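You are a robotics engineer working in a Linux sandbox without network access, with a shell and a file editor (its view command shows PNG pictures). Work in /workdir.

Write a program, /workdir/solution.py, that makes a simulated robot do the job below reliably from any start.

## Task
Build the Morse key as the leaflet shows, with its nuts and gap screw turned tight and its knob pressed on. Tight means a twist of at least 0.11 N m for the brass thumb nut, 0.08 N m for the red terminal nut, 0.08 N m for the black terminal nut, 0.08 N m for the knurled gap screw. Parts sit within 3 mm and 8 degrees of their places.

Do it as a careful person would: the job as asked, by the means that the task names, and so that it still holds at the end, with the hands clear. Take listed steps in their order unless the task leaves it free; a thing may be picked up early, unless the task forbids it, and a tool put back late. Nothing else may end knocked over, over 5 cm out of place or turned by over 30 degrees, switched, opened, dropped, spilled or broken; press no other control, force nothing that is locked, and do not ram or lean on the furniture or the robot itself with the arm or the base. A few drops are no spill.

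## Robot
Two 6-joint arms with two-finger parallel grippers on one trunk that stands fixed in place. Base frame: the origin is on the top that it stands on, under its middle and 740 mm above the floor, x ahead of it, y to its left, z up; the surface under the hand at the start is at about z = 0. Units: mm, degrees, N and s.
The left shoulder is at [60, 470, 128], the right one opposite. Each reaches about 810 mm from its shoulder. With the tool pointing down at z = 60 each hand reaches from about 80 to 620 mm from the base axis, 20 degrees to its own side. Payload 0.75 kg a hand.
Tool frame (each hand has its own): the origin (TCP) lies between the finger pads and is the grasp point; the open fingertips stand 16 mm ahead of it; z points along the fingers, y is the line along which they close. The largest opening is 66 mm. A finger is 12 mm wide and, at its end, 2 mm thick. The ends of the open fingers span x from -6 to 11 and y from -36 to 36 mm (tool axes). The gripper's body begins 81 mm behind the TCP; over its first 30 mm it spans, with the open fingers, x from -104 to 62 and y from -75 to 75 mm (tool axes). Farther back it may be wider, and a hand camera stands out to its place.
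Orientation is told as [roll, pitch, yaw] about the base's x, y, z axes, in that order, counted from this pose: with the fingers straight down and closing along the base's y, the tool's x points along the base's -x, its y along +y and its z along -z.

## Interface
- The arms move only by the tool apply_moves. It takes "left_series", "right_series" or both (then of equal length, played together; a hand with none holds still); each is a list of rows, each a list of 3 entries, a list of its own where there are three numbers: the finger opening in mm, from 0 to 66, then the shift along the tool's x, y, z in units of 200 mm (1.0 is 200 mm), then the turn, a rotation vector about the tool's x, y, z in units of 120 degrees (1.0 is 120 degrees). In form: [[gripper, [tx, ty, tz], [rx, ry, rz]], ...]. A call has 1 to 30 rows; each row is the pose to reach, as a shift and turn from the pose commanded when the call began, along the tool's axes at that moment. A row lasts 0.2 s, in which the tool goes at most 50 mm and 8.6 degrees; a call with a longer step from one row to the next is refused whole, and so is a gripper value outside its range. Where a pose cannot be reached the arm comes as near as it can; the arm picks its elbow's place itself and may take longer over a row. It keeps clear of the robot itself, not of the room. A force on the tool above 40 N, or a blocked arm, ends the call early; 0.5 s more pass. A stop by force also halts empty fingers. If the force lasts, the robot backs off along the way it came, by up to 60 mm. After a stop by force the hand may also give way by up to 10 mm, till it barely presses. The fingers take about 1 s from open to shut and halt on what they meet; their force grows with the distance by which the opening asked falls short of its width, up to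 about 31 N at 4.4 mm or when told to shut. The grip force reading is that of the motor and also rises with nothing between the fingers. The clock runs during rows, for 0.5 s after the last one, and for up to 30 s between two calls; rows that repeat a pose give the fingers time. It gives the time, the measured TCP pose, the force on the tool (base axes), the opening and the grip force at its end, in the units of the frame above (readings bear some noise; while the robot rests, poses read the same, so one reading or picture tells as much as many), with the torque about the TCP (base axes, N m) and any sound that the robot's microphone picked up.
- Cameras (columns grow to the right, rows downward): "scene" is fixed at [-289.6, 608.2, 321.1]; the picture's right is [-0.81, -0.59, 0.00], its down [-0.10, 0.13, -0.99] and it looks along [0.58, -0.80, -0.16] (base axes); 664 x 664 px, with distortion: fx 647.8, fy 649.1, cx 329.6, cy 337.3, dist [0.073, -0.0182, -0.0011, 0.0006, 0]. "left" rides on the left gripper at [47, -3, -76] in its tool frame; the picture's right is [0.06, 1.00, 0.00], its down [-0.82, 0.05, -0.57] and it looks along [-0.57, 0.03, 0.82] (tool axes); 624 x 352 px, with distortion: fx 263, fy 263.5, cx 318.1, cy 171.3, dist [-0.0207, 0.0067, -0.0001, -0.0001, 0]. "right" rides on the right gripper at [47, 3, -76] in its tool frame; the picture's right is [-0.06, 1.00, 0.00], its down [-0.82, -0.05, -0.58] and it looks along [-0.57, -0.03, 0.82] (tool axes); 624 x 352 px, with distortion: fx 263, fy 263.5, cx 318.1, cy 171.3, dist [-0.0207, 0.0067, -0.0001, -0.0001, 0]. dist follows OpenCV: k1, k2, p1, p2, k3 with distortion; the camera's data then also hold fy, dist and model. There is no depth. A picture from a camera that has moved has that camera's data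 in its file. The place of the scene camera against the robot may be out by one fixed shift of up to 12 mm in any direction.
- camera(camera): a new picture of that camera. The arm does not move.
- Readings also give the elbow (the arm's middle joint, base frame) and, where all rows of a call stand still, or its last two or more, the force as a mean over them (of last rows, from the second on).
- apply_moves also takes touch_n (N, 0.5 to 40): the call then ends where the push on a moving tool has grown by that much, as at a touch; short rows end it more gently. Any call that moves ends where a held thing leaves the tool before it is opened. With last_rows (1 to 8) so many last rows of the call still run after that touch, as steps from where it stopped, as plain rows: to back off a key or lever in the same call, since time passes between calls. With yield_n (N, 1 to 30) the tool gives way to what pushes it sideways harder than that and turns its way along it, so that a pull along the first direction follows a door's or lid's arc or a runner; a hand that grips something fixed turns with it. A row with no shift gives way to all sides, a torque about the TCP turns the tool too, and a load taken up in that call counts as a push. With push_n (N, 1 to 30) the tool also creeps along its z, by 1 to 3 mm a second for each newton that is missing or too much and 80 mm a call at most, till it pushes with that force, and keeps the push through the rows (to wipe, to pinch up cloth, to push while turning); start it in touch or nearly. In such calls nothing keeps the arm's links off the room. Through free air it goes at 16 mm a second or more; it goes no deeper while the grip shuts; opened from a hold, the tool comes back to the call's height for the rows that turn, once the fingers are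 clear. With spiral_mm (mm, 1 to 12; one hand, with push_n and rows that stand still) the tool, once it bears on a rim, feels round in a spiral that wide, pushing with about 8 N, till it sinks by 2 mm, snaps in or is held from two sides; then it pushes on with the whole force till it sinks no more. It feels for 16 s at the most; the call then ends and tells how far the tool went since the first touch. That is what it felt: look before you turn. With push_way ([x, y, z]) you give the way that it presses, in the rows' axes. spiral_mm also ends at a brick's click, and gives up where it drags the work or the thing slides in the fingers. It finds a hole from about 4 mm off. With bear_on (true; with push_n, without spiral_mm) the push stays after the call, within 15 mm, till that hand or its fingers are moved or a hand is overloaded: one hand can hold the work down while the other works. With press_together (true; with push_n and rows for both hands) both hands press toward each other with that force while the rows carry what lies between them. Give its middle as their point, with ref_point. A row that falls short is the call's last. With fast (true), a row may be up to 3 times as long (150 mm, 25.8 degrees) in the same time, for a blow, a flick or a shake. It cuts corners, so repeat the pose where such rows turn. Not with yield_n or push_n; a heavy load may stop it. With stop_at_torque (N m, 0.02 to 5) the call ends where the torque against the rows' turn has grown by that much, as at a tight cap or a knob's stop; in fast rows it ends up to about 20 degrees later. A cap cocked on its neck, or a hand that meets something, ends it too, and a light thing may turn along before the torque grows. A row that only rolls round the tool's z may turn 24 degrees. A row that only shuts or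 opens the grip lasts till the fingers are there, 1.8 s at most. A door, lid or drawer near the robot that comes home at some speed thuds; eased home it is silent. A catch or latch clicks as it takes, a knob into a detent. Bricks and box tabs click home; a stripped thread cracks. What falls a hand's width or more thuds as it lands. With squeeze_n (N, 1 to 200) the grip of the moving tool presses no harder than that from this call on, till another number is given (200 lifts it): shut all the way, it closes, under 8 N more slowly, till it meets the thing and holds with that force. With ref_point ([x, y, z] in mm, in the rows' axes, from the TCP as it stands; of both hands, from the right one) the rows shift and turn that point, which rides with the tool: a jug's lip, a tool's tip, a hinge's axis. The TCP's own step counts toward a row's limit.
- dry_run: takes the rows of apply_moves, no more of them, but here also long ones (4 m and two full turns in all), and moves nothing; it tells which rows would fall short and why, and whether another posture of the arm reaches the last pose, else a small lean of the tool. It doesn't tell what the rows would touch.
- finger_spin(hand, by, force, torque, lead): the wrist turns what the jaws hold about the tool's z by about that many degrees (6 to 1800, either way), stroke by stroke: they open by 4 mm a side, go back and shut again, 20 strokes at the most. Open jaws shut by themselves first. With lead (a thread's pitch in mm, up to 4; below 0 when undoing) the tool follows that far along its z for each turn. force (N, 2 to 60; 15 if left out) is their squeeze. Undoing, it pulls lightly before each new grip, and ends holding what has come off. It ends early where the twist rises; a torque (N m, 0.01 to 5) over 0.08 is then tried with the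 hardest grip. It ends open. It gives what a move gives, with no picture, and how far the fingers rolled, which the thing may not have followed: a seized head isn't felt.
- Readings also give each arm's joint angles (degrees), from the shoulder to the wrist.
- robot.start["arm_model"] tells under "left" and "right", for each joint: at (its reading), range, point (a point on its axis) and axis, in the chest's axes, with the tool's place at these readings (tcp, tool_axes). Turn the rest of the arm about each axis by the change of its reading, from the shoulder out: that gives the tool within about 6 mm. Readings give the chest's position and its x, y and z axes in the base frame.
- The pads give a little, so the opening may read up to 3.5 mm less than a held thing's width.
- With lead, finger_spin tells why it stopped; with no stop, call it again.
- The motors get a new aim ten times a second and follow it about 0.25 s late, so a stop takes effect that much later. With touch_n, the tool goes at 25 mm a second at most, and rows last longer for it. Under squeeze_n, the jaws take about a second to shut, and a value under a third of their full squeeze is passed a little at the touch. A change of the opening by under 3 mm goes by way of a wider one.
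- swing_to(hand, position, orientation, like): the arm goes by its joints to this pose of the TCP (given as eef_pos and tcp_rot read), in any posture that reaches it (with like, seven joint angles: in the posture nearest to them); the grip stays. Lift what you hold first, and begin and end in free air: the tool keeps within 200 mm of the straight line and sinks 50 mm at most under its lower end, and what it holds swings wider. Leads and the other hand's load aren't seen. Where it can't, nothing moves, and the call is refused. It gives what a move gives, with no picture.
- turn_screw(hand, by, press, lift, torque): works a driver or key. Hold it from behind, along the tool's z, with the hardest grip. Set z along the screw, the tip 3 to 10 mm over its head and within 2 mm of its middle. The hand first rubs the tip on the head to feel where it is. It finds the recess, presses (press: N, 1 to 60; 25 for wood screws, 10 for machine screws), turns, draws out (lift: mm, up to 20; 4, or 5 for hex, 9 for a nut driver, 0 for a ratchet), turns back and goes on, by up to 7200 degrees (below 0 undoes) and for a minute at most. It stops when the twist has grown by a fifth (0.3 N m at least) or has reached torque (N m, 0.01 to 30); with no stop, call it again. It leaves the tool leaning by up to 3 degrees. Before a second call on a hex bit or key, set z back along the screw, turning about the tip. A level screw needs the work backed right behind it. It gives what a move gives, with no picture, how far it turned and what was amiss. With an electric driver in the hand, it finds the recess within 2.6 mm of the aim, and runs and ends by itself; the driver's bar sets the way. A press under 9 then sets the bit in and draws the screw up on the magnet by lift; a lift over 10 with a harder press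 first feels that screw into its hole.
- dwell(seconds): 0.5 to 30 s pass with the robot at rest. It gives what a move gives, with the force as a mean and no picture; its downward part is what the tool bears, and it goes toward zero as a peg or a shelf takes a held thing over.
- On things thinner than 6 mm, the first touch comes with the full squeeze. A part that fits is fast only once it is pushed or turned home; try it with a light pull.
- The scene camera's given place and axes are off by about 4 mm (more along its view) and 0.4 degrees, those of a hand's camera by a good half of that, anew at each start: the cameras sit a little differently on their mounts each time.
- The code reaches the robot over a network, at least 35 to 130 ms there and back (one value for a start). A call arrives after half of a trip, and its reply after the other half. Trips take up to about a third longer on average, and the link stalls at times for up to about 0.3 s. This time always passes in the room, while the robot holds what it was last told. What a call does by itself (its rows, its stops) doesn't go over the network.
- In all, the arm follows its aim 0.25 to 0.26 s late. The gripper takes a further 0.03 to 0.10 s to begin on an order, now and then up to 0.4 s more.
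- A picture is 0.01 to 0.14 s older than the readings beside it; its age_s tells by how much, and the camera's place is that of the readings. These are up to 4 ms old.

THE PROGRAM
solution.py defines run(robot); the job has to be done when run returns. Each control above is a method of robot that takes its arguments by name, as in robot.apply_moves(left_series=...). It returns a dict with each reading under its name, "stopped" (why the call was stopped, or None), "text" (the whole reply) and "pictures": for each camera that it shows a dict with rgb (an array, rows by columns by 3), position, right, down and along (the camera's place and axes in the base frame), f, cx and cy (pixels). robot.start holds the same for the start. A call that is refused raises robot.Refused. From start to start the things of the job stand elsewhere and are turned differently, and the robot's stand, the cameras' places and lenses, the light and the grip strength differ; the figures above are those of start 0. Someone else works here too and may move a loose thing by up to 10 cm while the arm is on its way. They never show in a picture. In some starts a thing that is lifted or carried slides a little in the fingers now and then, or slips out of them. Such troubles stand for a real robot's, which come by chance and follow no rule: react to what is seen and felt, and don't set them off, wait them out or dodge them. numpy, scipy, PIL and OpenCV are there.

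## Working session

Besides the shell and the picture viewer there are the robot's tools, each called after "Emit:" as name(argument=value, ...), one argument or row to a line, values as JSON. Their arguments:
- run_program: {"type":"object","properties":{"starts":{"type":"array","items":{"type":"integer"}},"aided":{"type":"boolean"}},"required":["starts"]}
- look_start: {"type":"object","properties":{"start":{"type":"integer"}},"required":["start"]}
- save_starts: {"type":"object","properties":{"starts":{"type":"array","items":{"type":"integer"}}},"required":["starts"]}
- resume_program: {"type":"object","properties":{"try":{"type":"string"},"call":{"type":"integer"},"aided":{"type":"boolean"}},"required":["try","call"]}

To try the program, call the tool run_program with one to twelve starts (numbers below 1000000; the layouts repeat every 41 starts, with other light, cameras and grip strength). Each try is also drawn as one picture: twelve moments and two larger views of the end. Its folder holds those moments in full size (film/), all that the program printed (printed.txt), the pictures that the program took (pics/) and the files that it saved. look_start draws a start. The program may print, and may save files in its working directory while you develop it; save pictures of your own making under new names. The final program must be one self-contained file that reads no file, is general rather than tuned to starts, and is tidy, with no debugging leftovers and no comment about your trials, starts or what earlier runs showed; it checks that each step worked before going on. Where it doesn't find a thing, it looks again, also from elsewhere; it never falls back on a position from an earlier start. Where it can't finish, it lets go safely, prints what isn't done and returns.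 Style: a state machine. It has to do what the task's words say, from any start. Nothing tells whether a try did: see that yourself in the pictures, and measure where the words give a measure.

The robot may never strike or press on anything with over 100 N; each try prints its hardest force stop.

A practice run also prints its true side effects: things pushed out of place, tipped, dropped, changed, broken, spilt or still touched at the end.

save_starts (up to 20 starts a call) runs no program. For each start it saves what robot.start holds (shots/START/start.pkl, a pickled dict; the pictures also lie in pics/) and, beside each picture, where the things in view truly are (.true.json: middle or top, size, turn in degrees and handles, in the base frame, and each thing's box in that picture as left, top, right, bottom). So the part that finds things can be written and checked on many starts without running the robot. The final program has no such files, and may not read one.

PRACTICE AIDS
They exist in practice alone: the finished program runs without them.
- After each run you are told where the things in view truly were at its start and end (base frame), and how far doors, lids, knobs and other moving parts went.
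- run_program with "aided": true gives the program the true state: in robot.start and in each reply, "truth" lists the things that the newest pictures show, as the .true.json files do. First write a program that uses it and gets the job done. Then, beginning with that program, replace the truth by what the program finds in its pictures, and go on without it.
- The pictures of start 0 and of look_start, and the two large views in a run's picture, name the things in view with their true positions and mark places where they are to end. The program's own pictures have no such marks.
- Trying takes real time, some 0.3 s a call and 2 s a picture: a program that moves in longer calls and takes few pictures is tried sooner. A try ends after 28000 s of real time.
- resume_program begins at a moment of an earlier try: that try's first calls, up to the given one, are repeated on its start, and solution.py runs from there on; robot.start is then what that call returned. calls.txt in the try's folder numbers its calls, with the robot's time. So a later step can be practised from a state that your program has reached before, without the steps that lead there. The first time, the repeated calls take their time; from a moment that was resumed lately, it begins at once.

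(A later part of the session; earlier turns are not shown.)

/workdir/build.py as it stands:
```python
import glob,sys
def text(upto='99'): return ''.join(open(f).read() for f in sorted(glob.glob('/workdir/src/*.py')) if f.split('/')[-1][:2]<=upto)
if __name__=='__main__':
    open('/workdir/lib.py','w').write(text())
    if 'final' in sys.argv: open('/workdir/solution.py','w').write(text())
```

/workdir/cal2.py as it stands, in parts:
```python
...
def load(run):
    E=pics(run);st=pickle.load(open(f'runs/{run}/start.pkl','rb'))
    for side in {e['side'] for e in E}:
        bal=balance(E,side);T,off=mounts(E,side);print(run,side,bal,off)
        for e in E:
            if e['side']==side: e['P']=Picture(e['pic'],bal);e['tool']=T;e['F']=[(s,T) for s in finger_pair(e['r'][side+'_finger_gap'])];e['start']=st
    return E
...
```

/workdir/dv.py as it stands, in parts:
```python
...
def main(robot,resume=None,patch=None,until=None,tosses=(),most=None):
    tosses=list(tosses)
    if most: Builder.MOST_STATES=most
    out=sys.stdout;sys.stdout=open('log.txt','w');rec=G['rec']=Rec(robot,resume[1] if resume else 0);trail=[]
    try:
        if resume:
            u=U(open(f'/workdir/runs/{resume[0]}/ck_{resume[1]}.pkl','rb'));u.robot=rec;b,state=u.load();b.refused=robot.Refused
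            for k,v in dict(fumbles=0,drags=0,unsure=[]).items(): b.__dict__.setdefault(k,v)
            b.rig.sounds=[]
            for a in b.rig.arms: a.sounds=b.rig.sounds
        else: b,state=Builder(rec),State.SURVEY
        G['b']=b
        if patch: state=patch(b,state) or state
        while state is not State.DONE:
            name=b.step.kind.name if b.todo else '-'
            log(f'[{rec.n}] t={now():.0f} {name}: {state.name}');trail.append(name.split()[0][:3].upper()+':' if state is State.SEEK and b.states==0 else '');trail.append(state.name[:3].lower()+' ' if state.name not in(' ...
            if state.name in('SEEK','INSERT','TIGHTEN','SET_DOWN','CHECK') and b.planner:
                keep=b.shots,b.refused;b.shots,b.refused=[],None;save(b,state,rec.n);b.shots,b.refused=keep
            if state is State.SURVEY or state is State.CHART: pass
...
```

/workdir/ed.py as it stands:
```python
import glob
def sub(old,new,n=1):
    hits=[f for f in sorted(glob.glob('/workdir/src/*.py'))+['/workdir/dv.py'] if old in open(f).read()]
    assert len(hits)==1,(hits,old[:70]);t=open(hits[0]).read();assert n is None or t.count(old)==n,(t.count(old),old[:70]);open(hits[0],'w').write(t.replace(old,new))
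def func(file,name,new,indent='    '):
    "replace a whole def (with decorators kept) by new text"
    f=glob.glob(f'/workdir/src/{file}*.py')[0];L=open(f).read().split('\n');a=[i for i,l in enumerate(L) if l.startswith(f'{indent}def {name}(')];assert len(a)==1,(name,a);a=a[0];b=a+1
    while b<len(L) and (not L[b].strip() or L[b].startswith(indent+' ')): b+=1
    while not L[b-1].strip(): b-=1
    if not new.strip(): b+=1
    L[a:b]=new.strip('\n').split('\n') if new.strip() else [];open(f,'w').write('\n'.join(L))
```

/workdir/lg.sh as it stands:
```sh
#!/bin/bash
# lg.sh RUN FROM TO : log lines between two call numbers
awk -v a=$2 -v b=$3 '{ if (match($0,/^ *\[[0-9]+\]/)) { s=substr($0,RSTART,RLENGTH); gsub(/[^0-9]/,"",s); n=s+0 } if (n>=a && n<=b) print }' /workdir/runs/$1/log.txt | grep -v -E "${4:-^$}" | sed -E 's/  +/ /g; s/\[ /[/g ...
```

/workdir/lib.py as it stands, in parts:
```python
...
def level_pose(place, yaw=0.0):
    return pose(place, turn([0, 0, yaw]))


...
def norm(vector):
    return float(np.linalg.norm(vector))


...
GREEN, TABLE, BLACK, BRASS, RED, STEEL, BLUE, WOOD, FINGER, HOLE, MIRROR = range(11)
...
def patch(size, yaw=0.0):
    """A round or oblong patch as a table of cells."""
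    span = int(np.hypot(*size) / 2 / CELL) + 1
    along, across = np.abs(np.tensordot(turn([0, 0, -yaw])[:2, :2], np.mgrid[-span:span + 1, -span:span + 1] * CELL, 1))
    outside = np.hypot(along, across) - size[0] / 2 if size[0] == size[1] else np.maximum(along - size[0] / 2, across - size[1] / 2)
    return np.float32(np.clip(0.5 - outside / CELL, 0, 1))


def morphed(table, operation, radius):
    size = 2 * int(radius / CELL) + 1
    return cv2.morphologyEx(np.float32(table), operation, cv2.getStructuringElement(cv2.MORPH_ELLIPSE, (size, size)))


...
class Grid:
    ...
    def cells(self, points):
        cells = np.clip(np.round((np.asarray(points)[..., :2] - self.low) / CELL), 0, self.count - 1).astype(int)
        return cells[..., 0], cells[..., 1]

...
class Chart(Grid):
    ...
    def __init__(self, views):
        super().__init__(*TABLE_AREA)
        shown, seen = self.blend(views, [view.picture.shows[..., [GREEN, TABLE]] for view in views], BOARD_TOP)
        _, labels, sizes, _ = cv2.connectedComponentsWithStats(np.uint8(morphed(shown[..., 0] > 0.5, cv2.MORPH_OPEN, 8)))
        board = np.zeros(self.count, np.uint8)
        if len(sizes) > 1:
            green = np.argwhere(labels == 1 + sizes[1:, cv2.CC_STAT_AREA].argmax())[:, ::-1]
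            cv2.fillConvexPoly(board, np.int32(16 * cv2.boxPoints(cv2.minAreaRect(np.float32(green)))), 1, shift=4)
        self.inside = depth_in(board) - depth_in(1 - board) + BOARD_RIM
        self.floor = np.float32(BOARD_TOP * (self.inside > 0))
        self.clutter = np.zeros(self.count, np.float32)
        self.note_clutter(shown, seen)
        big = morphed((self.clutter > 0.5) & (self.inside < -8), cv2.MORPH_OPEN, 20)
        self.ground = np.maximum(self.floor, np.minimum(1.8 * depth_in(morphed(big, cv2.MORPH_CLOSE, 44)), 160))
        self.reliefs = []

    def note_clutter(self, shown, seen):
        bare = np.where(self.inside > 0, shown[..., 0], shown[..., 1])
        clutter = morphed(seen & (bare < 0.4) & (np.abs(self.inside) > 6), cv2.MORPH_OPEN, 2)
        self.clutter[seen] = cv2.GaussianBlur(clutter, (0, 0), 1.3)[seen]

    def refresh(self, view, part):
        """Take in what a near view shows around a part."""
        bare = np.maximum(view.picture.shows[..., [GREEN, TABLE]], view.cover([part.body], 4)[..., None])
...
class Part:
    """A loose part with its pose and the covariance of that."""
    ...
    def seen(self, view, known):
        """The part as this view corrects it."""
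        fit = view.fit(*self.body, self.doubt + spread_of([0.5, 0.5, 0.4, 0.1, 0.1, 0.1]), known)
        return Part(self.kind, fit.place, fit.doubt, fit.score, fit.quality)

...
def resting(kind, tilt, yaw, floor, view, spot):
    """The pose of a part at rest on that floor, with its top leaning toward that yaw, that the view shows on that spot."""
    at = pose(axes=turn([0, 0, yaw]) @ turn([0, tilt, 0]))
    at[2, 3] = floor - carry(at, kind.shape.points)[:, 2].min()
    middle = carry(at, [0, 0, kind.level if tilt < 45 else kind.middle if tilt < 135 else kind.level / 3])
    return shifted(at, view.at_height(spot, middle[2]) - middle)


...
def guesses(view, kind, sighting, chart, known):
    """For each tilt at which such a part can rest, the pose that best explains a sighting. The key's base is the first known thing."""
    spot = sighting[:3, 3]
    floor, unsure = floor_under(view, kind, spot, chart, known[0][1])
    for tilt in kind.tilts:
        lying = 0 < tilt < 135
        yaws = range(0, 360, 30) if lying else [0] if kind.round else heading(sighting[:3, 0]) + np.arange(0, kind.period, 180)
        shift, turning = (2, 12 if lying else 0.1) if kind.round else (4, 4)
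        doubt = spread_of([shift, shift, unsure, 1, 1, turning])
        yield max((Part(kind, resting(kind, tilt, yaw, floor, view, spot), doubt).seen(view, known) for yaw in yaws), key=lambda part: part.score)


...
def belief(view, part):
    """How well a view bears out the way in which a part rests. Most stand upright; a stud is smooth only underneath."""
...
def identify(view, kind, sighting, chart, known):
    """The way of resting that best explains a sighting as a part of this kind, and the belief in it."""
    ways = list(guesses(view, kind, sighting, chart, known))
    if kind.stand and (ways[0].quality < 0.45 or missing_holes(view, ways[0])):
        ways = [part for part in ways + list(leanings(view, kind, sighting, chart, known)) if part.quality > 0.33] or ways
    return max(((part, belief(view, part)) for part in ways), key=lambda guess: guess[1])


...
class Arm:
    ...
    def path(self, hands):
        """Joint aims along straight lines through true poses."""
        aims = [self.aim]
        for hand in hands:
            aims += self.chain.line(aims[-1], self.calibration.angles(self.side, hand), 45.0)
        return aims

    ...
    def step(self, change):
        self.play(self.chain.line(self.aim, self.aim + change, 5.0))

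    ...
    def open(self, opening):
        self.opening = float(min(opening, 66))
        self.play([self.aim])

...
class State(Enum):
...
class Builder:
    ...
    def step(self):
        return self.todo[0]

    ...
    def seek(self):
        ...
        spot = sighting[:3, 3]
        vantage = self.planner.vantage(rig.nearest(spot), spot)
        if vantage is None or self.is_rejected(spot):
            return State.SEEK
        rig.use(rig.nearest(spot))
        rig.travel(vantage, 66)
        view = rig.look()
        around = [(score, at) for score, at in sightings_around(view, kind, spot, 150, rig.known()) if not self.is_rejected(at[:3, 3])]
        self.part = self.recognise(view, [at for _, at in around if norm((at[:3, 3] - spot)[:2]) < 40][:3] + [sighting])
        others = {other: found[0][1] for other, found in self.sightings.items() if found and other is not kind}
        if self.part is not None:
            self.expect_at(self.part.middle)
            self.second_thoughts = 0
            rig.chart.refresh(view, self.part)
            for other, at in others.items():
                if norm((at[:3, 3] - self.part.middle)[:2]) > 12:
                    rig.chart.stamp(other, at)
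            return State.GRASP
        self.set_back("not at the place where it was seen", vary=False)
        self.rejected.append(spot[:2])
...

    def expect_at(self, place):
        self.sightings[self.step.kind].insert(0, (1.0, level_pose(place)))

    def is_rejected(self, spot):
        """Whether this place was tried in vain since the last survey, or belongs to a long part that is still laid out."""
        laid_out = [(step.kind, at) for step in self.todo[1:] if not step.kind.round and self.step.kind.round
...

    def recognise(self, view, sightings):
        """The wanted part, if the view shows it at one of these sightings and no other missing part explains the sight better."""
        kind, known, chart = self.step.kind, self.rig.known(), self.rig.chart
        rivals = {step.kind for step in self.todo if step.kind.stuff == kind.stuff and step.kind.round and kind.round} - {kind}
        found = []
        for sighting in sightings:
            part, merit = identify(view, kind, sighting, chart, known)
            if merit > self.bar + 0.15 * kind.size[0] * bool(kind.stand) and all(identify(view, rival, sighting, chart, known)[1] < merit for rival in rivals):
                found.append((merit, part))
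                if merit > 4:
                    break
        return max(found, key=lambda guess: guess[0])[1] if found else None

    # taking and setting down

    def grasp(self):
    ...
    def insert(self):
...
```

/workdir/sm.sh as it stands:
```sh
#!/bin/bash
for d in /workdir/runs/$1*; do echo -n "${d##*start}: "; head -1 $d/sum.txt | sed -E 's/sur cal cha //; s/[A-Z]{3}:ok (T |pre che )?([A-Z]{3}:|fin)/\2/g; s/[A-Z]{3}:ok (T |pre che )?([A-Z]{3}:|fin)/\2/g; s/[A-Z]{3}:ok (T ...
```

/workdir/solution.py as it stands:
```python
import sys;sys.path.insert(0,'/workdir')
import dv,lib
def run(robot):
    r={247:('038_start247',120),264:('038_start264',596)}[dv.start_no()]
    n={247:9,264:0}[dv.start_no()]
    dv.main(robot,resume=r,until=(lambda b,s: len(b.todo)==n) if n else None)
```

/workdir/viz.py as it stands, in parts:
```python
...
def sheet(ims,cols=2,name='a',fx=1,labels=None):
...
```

View /workdir/pics/a.png

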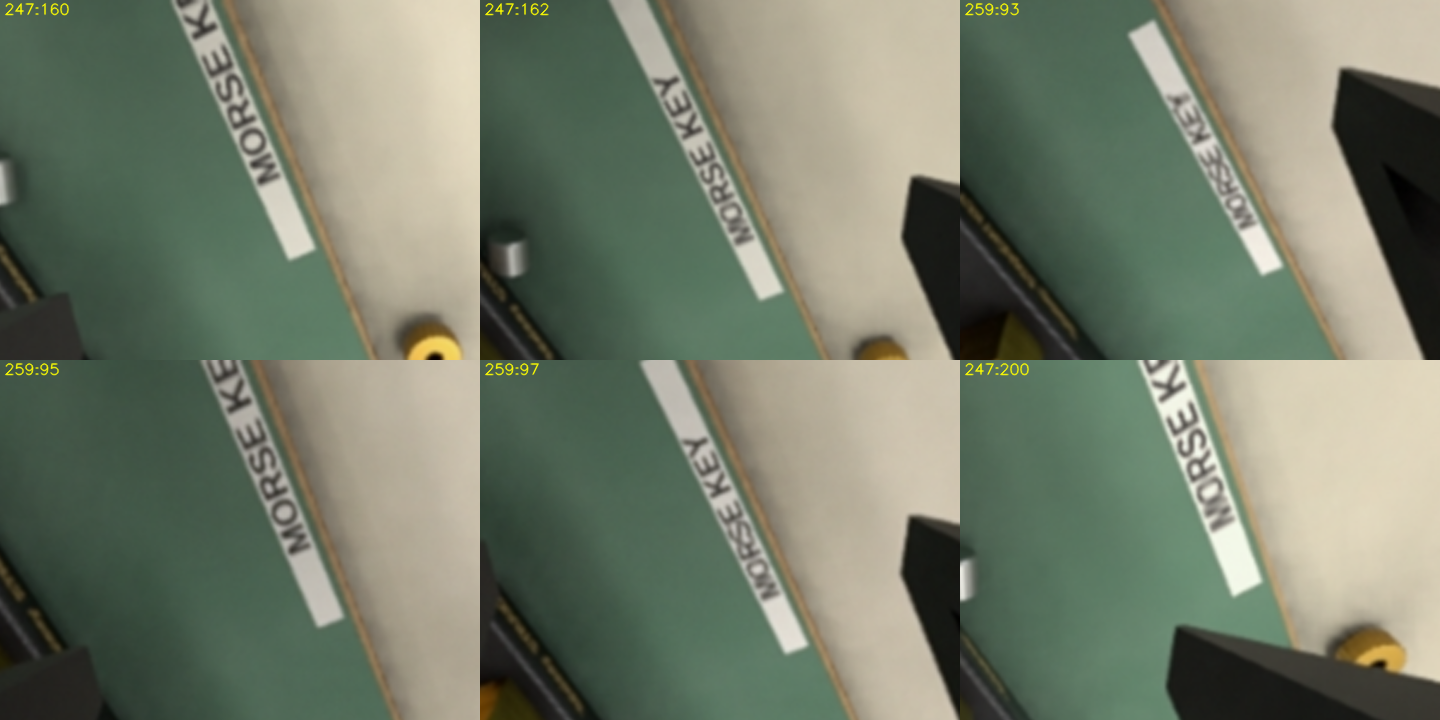

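```bash
cd /workdir; export OMP_NUM_THREADS=1 OPENBLAS_NUM_THREADS=1; python3 - <<'E'
from ed import *
sub('''        self.reliefs = []

''','''        self.reliefs = []
        self.label = self.find_label()

    def find_label(self):
        """Where a long strip lies along the board's rim: its lettering looks much like a small steel part."""
        strips = [cv2.morphologyEx(self.clutter, cv2.MORPH_OPEN, np.uint8(patch((56, 3), yaw) > 0.5)) for yaw in range(0, 180, 5)]
        return morphed((np.max(strips, axis=0) > 0.4) & (np.abs(self.inside - 12) < 12), cv2.MORPH_DILATE, 8) > 0

''')
func('70','recognise','''
    def recognise(self, view, sightings):
        """The wanted part, if the view shows it at one of these sightings and no other missing part explains the sight better."""
        kind, known, chart = self.step.kind, self.rig.known(), self.rig.chart
        rivals = {step.kind for step in self.todo if step.kind.stuff == kind.stuff and step.kind.round and kind.round} - {kind}
        found = []
        for sighting in sightings:
            part, merit = identify(view, kind, sighting, chart, known)
            doubts = 0.15 * kind.size[0] if kind.stand else 9 * (kind.stuff == STEEL and chart.label[chart.cells(part.middle)])
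            if merit > self.bar + doubts and all(identify(view, rival, sighting, chart, known)[1] < merit for rival in rivals):
                found.append((merit, part))
                if merit > 4:
                    break
        return max(found, key=lambda guess: guess[0])[1] if found else None
''')
sub('''        yield max((Part(kind, resting(kind, tilt, yaw, floor, view, spot), doubt).seen(view, known) for yaw in yaws), key=lambda part: part.score)
''','''        ways = [Part(kind, resting(kind, tilt, yaw, floor, view, spot), doubt).seen(view, known) for yaw in yaws]
        yield max(ways, key=lambda part: belief(view, part) if kind.round else part.score)
''')
func('70','expect_at','''
    def expect_at(self, place):
        self.sightings[self.step.kind].insert(0, (1.0, level_pose(place)))
        self.rejected = [other for other in self.rejected if norm(other - place[:2]) > 15]
''')
sub("            b.rig.sounds=[]\n","            b.rig.sounds=[]\n            if not hasattr(b.rig.chart,'label'): b.rig.chart.label=b.rig.chart.find_label()\n")
E
python3 build.py; cat > t24.py <<'E'
import glob,dv,viz
from lib import *
ims=[];lab=[]
for d in sorted(glob.glob('runs/038_*'))+sorted(glob.glob('runs/030_*'))[:4]:
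    f=min(glob.glob(d+'/ck_*.pkl'),key=lambda f:int(f.split('_')[-1][:-4]));u=dv.U(open(f,'rb'));u.robot=None;b,s=u.load();ch=b.rig.chart
    m=ch.find_label();im=np.dstack([ch.clutter*255,m*200+(ch.inside>0)*50,ch.ground*1.5]).astype(np.uint8)[::-1,::-1]
    ims.append(im);lab.append(d[-6:])
viz.sheet(ims,3,labels=lab)
E
python3 t24.py
```

```text
(no output)
```

View /workdir/pics/a.png

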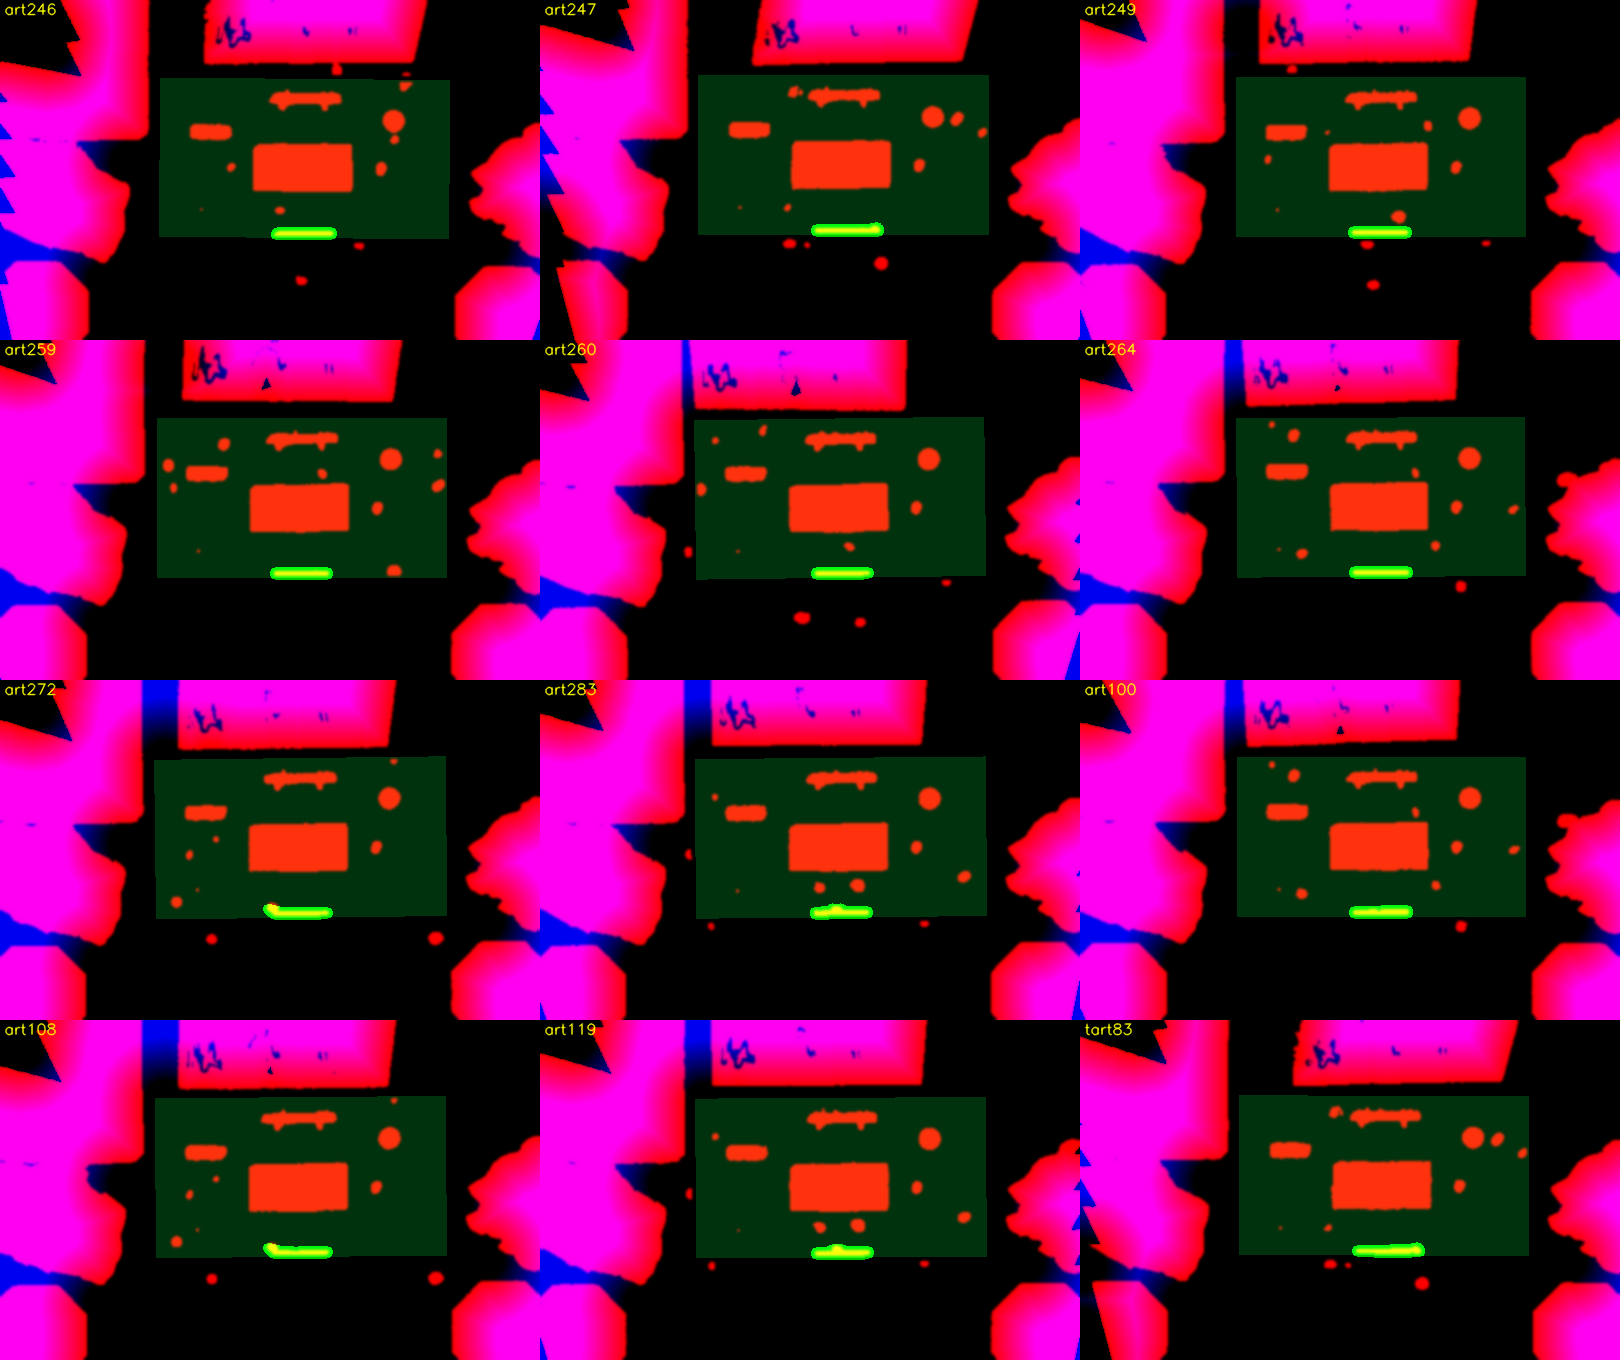

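```bash
cd /workdir; export OMP_NUM_THREADS=1 OPENBLAS_NUM_THREADS=1; grep -h 'identify gap screw.* c \[22.*-13.*true \[219' runs/0[23]*/log.txt | cut -c1-110 | head; python3 - <<'E'
from ed import *
sub('''            doubts = 0.15 * kind.size[0] if kind.stand else 9 * (kind.stuff == STEEL and chart.label[chart.cells(part.middle)])
            if merit > self.bar + doubts and all(identify(view, rival, sighting, chart, known)[1] < merit for rival in rivals):
''','''            if merit > bar and all(identify(view, rival, sighting, chart, known)[1] < merit for rival in rivals):
''')
sub('''        found = []
        for sighting in sightings:
            part, merit''','''        bar, found = self.bar + 0.15 * kind.size[0] * bool(kind.stand), []
        for sighting in sightings:
            part, merit''')
sub('''    return max(((part, belief(view, part)) for part in ways), key=lambda guess: guess[1])''','''    lettering = kind.stuff == STEEL and chart.label[chart.cells(sighting[:3, 3])]
    return max(((part, belief(view, part) - lettering * (9 if part.tilt > 45 else 2)) for part in ways), key=lambda guess: guess[1])''')
E
python3 build.py
```

```text
(no output)
```

Emit:
resume_program(
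  try="038_start264",
  call=596,
  aided=true,
)

```text
start 264: the program ran to its end; ended at 1726 s after 530 calls; force stops 0; side effects: none; picture: runs/040_start264/film.png
truly, at the start (base frame, mm): contact stud middle [512.0, 155.0, 16.0], turned 142.0 degrees; coil spring middle [418.0, -134.0, 16.0], turned 161.0 degrees; key lever middle [484.0, -64.0, 32.0], turned -90.0 degrees; bearing bridge middle [419.0, 126.0, 22.0], turned -90.0 degrees; finger disc middle [444.0, -239.0, 21.0], turned -90.0 degrees; brass thumb nut middle [259.0, 97.0, 16.0], turned 165.0 degrees; brass thumb nut middle [492.0, 112.0, 16.0], turned 171.0 degrees; knurled gap screw middle [266.0, -175.0, 25.0], turned 23.0 degrees; key knob middle [407.0, -433.0, 12.0], turned 0.0 degrees; red terminal nut middle [193.0, -224.0, 8.0], turned 80.0 degrees; black terminal nut middle [345.0, -326.0, 18.0], turned 35.0 degrees; grey caddy middle [319.0, 688.0, 21.0], turned -90.0 degrees; orange t-shirt middle [278.0, 398.0, 51.0]; key base middle [349.0, -60.0, 43.0], turned -90.0 degrees; green work board middle [374.0, -64.0, 14.0], turned -90.0 degrees; white divider middle [524.0, 928.0, 39.0], turned -90.0 degrees
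truly, at the end (base frame, mm): coil spring middle [368.0, -69.0, 38.0], turned -112.0 degrees; key lever middle [368.0, -55.0, 58.0], turned -90.0 degrees; bearing bridge middle [369.0, -29.0, 60.0], turned 0.0 degrees; finger disc middle [368.0, -116.0, 57.0], turned 165.0 degrees; brass thumb nut middle [340.0, -29.0, 70.0], turned -165.0 degrees; brass thumb nut middle [396.0, -30.0, 70.0], turned 132.0 degrees; knurled gap screw middle [368.0, 6.0, 55.0], turned 71.0 degrees; key knob middle [368.0, -116.0, 73.0], turned -179.0 degrees; red terminal nut middle [337.0, 39.0, 46.0], turned 50.0 degrees; black terminal nut middle [401.0, 38.0, 46.0], turned -113.0 degrees; orange t-shirt middle [278.0, 398.0, 51.0]; green t-shirt middle [329.0, -518.0, 42.0]; folded blue t-shirt middle [582.0, 387.0, 29.0], turned -89.0 degrees; folded blue t-shirt middle [588.0, 394.0, 10.0], turned -91.0 degrees; green work board middle [375.0, -63.0, 14.0], turned -90.0 degrees; key base middle [368.0, -46.0, 43.0], turned -91.0 degrees
left 0
```

```bash
cd /workdir; W=900 ./sm.sh 040
```

```text
264: pre che T KNO:see sur cha see see see sur cha see see see see see see sur cha ok pre che RED:see gra set ok T fin  t=1726 cpu=63 left 0
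  622:it wasn't heard to snap on|714:NP|746:NP|748:NP|780:NP|783:NP|785:NP|787:NP|789:NP
```

```bash
cd /workdir; cat runs/040_start264/sum.txt | cut -c1-600; grep -E '^\[|done|it |##' runs/040_start264/log.txt | cut -c1-110 | head -50; cat solution.py
```

```text
pre che T FIN:ok KNO:see sur cha see see see sur cha see see see see see see sur cha ok pre che BLA:ok T RED:see gra set ok T fin  t=1726 cpu=63 left 0
  622:it wasn't heard to snap on | 714:not at the place where it was seen | 746:not at the place where it was seen | 748:not at the place where it was seen | 780:not at the place where it was seen | 783:not at the place where it was seen | 785:not at the place where it was seen | 787:not at the place where it was seen | 789:not at the place where it was seen
[596] t=922 gap screw: PRESS
gap screw: it wasn't heard to snap on
[622] t=958 gap screw: CHECK
[623] t=958 gap screw: TIGHTEN
[672] t=1041 gap screw: CHECK
[673] t=1041 gap screw: NEXT
gap screw: done
[673] t=1041 finger disc: SEEK
[676] t=1048 finger disc: GRASP
[688] t=1069 finger disc: INSERT
[711] t=1095 finger disc: CHECK
[712] t=1095 finger disc: NEXT
finger disc: done
[712] t=1095 knob: SEEK
knob: not at the place where it was seen
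[714] t=1100 knob: SURVEY
[744] t=1130 knob: CHART
[744] t=1130 knob: SEEK
knob: not at the place where it was seen
[746] t=1139 knob: SEEK
knob: not at the place where it was seen
[748] t=1143 knob: SEEK
[748] t=1143 knob: SURVEY
[778] t=1174 knob: CHART
[778] t=1174 knob: SEEK
knob: not at the place where it was seen
[780] t=1184 knob: SEEK
knob: not at the place where it was seen
[783] t=1194 knob: SEEK
knob: not at the place where it was seen
[785] t=1200 knob: SEEK
knob: not at the place where it was seen
[787] t=1203 knob: SEEK
knob: not at the place where it was seen
[789] t=1206 knob: SEEK
[789] t=1206 knob: SURVEY
[819] t=1235 knob: CHART
[819] t=1235 knob: SEEK
[822] t=1245 knob: GRASP
[835] t=1265 knob: INSERT
[857] t=1291 knob: CHECK
[858] t=1291 knob: PRESS
  ## heard: snap
[873] t=1310 knob: CHECK
[874] t=1310 knob: NEXT
knob: done
[874] t=1310 black terminal nut: SEEK
[876] t=1314 black terminal nut: GRASP
[887] t=1330 black terminal nut: INSERT
[904] t=1354 black terminal nut: CHECK
import sys;sys.path.insert(0,'/workdir')
import dv,lib
def run(robot):
    r={247:('038_start247',120),264:('038_start264',596)}[dv.start_no()]
    n={247:9,264:0}[dv.start_no()]
    dv.main(robot,resume=r,until=(lambda b,s: len(b.todo)==n) if n else None)
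```

```bash
cd /workdir; cat > solution.py <<'E'
import sys;sys.path.insert(0,'/workdir')
import dv,lib
def run(robot): dv.main(robot,resume=('038_start264',596),patch=lambda b,s: lib.State.CHECK,until=lambda b,s: len(b.todo)==4)
E
```

```text
(no output)
```

Emit:
resume_program(
  try="038_start264",
  call=596,
  aided=true,
)

```text
start 264: the program ran to its end; ended at 1061 s after 84 calls; force stops 0; side effects: none; picture: runs/041_start264/film.png
truly, at the start (base frame, mm): contact stud middle [512.0, 155.0, 16.0], turned 142.0 degrees; coil spring middle [418.0, -134.0, 16.0], turned 161.0 degrees; key lever middle [484.0, -64.0, 32.0], turned -90.0 degrees; bearing bridge middle [419.0, 126.0, 22.0], turned -90.0 degrees; finger disc middle [444.0, -239.0, 21.0], turned -90.0 degrees; brass thumb nut middle [259.0, 97.0, 16.0], turned 165.0 degrees; brass thumb nut middle [492.0, 112.0, 16.0], turned 171.0 degrees; knurled gap screw middle [266.0, -175.0, 25.0], turned 23.0 degrees; key knob middle [407.0, -433.0, 12.0], turned 0.0 degrees; red terminal nut middle [193.0, -224.0, 8.0], turned 80.0 degrees; black terminal nut middle [345.0, -326.0, 18.0], turned 35.0 degrees; grey caddy middle [319.0, 688.0, 21.0], turned -90.0 degrees; orange t-shirt middle [278.0, 398.0, 51.0]; key base middle [349.0, -60.0, 43.0], turned -90.0 degrees; green work board middle [374.0, -64.0, 14.0], turned -90.0 degrees; white divider middle [524.0, 928.0, 39.0], turned -90.0 degrees
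truly, at the end (base frame, mm): coil spring middle [367.0, -70.0, 38.0], turned -113.0 degrees; key lever middle [367.0, -55.0, 58.0], turned -92.0 degrees; bearing bridge middle [369.0, -29.0, 60.0], turned 0.0 degrees; finger disc middle [445.0, -238.0, 21.0], turned -90.0 degrees; brass thumb nut middle [340.0, -29.0, 70.0], turned -166.0 degrees; brass thumb nut middle [396.0, -30.0, 70.0], turned 132.0 degrees; knurled gap screw middle [369.0, 6.0, 55.0], turned 69.0 degrees; key knob middle [407.0, -433.0, 12.0], turned 0.0 degrees; red terminal nut middle [193.0, -224.0, 8.0], turned 80.0 degrees; black terminal nut middle [346.0, -325.0, 18.0], turned 35.0 degrees; key base middle [368.0, -46.0, 43.0], turned -91.0 degrees; green work board middle [375.0, -63.0, 14.0], turned -90.0 degrees; green t-shirt middle [329.0, -518.0, 42.0]; morse key leaflet middle [661.0, -2.0, 133.0], turned -89.0 degrees; orange t-shirt middle [278.0, 398.0, 51.0]; folded blue t-shirt middle [582.0, 387.0, 29.0], turned -89.0 degrees
left 4
```

```bash
cd /workdir; cat runs/041_start264/sum.txt | cut -c1-400; W=130 N=45 ./lg.sh 041_start264 596 720 'settle|lever q|shut|sightings'
```

```text
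che rec sur cal cha che T  t=1061 cpu=13 left 4
  597:the base isn't where it was
[596] t=922 gap screw: CHECK
 [597] base q0.01 n1054 [-4.8 -4. -2.4] 
gap screw: the base isn't where it was
[597] t=922 gap screw: RECOVER
[598] t=925 gap screw: SURVEY
[628] t=958 gap screw: CALIBRATE
 [630] base q0.60 n969 [-0.7 1.4 0.8] 
 [632] base q0.59 n646 [0.7 -0. -0.1] 
 [634] base q0.79 n539 [-1. 0.2 0. ] 
 [637] base q0.56 n953 [0.3 -0.5 -0.4] 
 [639] base q0.72 n793 [-0.1 -0. 0.3] 
 [641] base q0.62 n764 [-0.3 -0. 1.1] 
[641] t=988 gap screw: CHART
[641] t=988 gap screw: CHECK
 [642] base q0.58 n781 [-0.2 0.2 0. ] 
 [642] seen s14 q0.57 c [371.7 7. 58.7] tilt 1 key [-51.9 0.1 33.8] true [369, 6, 57] z0 41.0 tilt 0 yaw 111.0
 [642] seen s14 q0.57 c [372.2 7.5 57.7] tilt 2 key [-52.4 0.9 32.8] true [369, 6, 57] z0 41.0 tilt 0 yaw 111.0
[642] t=988 gap screw: TIGHTEN
 [644] base q0.61 n907 [-0.3 0.1 0.1] 
 [650] roll 0.08 stop False at 149 gap 16.7 Tz 0.06 tips [-52.6 0.6 51.7]
 [654] roll 0.08 stop False at 149 gap 16.8 Tz -0.01 tips [-52.6 -0.6 49.7]
 [663] roll 0.08 stop False at 149 gap 16.6 Tz -0.02 tips [-52. 0.8 53.8]
 [669] roll 0.08 stop True at 83 gap 16.3 Tz -0.14 tips [-52. 0.3 51.7]
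 [676] roll 0.15 stop True at -25 gap 16.3 Tz -0.06 tips [-51.5 0.5 55.3]
[679] t=1061 gap screw: CHECK
 [680] base q0.77 n746 [0. -0.1 0.1] 
 [680] seen s24 q0.63 c [372.2 7.6 53.8] tilt 1 key [-52.5 0.6 28.8] true [369, 6, 55] z0 39.0 tilt 0 yaw 69.0
 [680] seen s24 q0.64 c [372.9 7.9 53.5] tilt 3 key [-53.2 1.9 28.6] true [369, 6, 55] z0 39.0 tilt 0 yaw 69.0
[680] t=1061 gap screw: NEXT
gap screw: done
```

```bash
cd /workdir; printf "import sys;sys.path.insert(0,'/workdir')\nimport dv\ndef run(robot): dv.main(robot)\n" > solution.py; cp -r src /tmp/src_042; df -h /workdir | tail -1
```

```text
/dev/vda        252G   16G   66G  19% /
```

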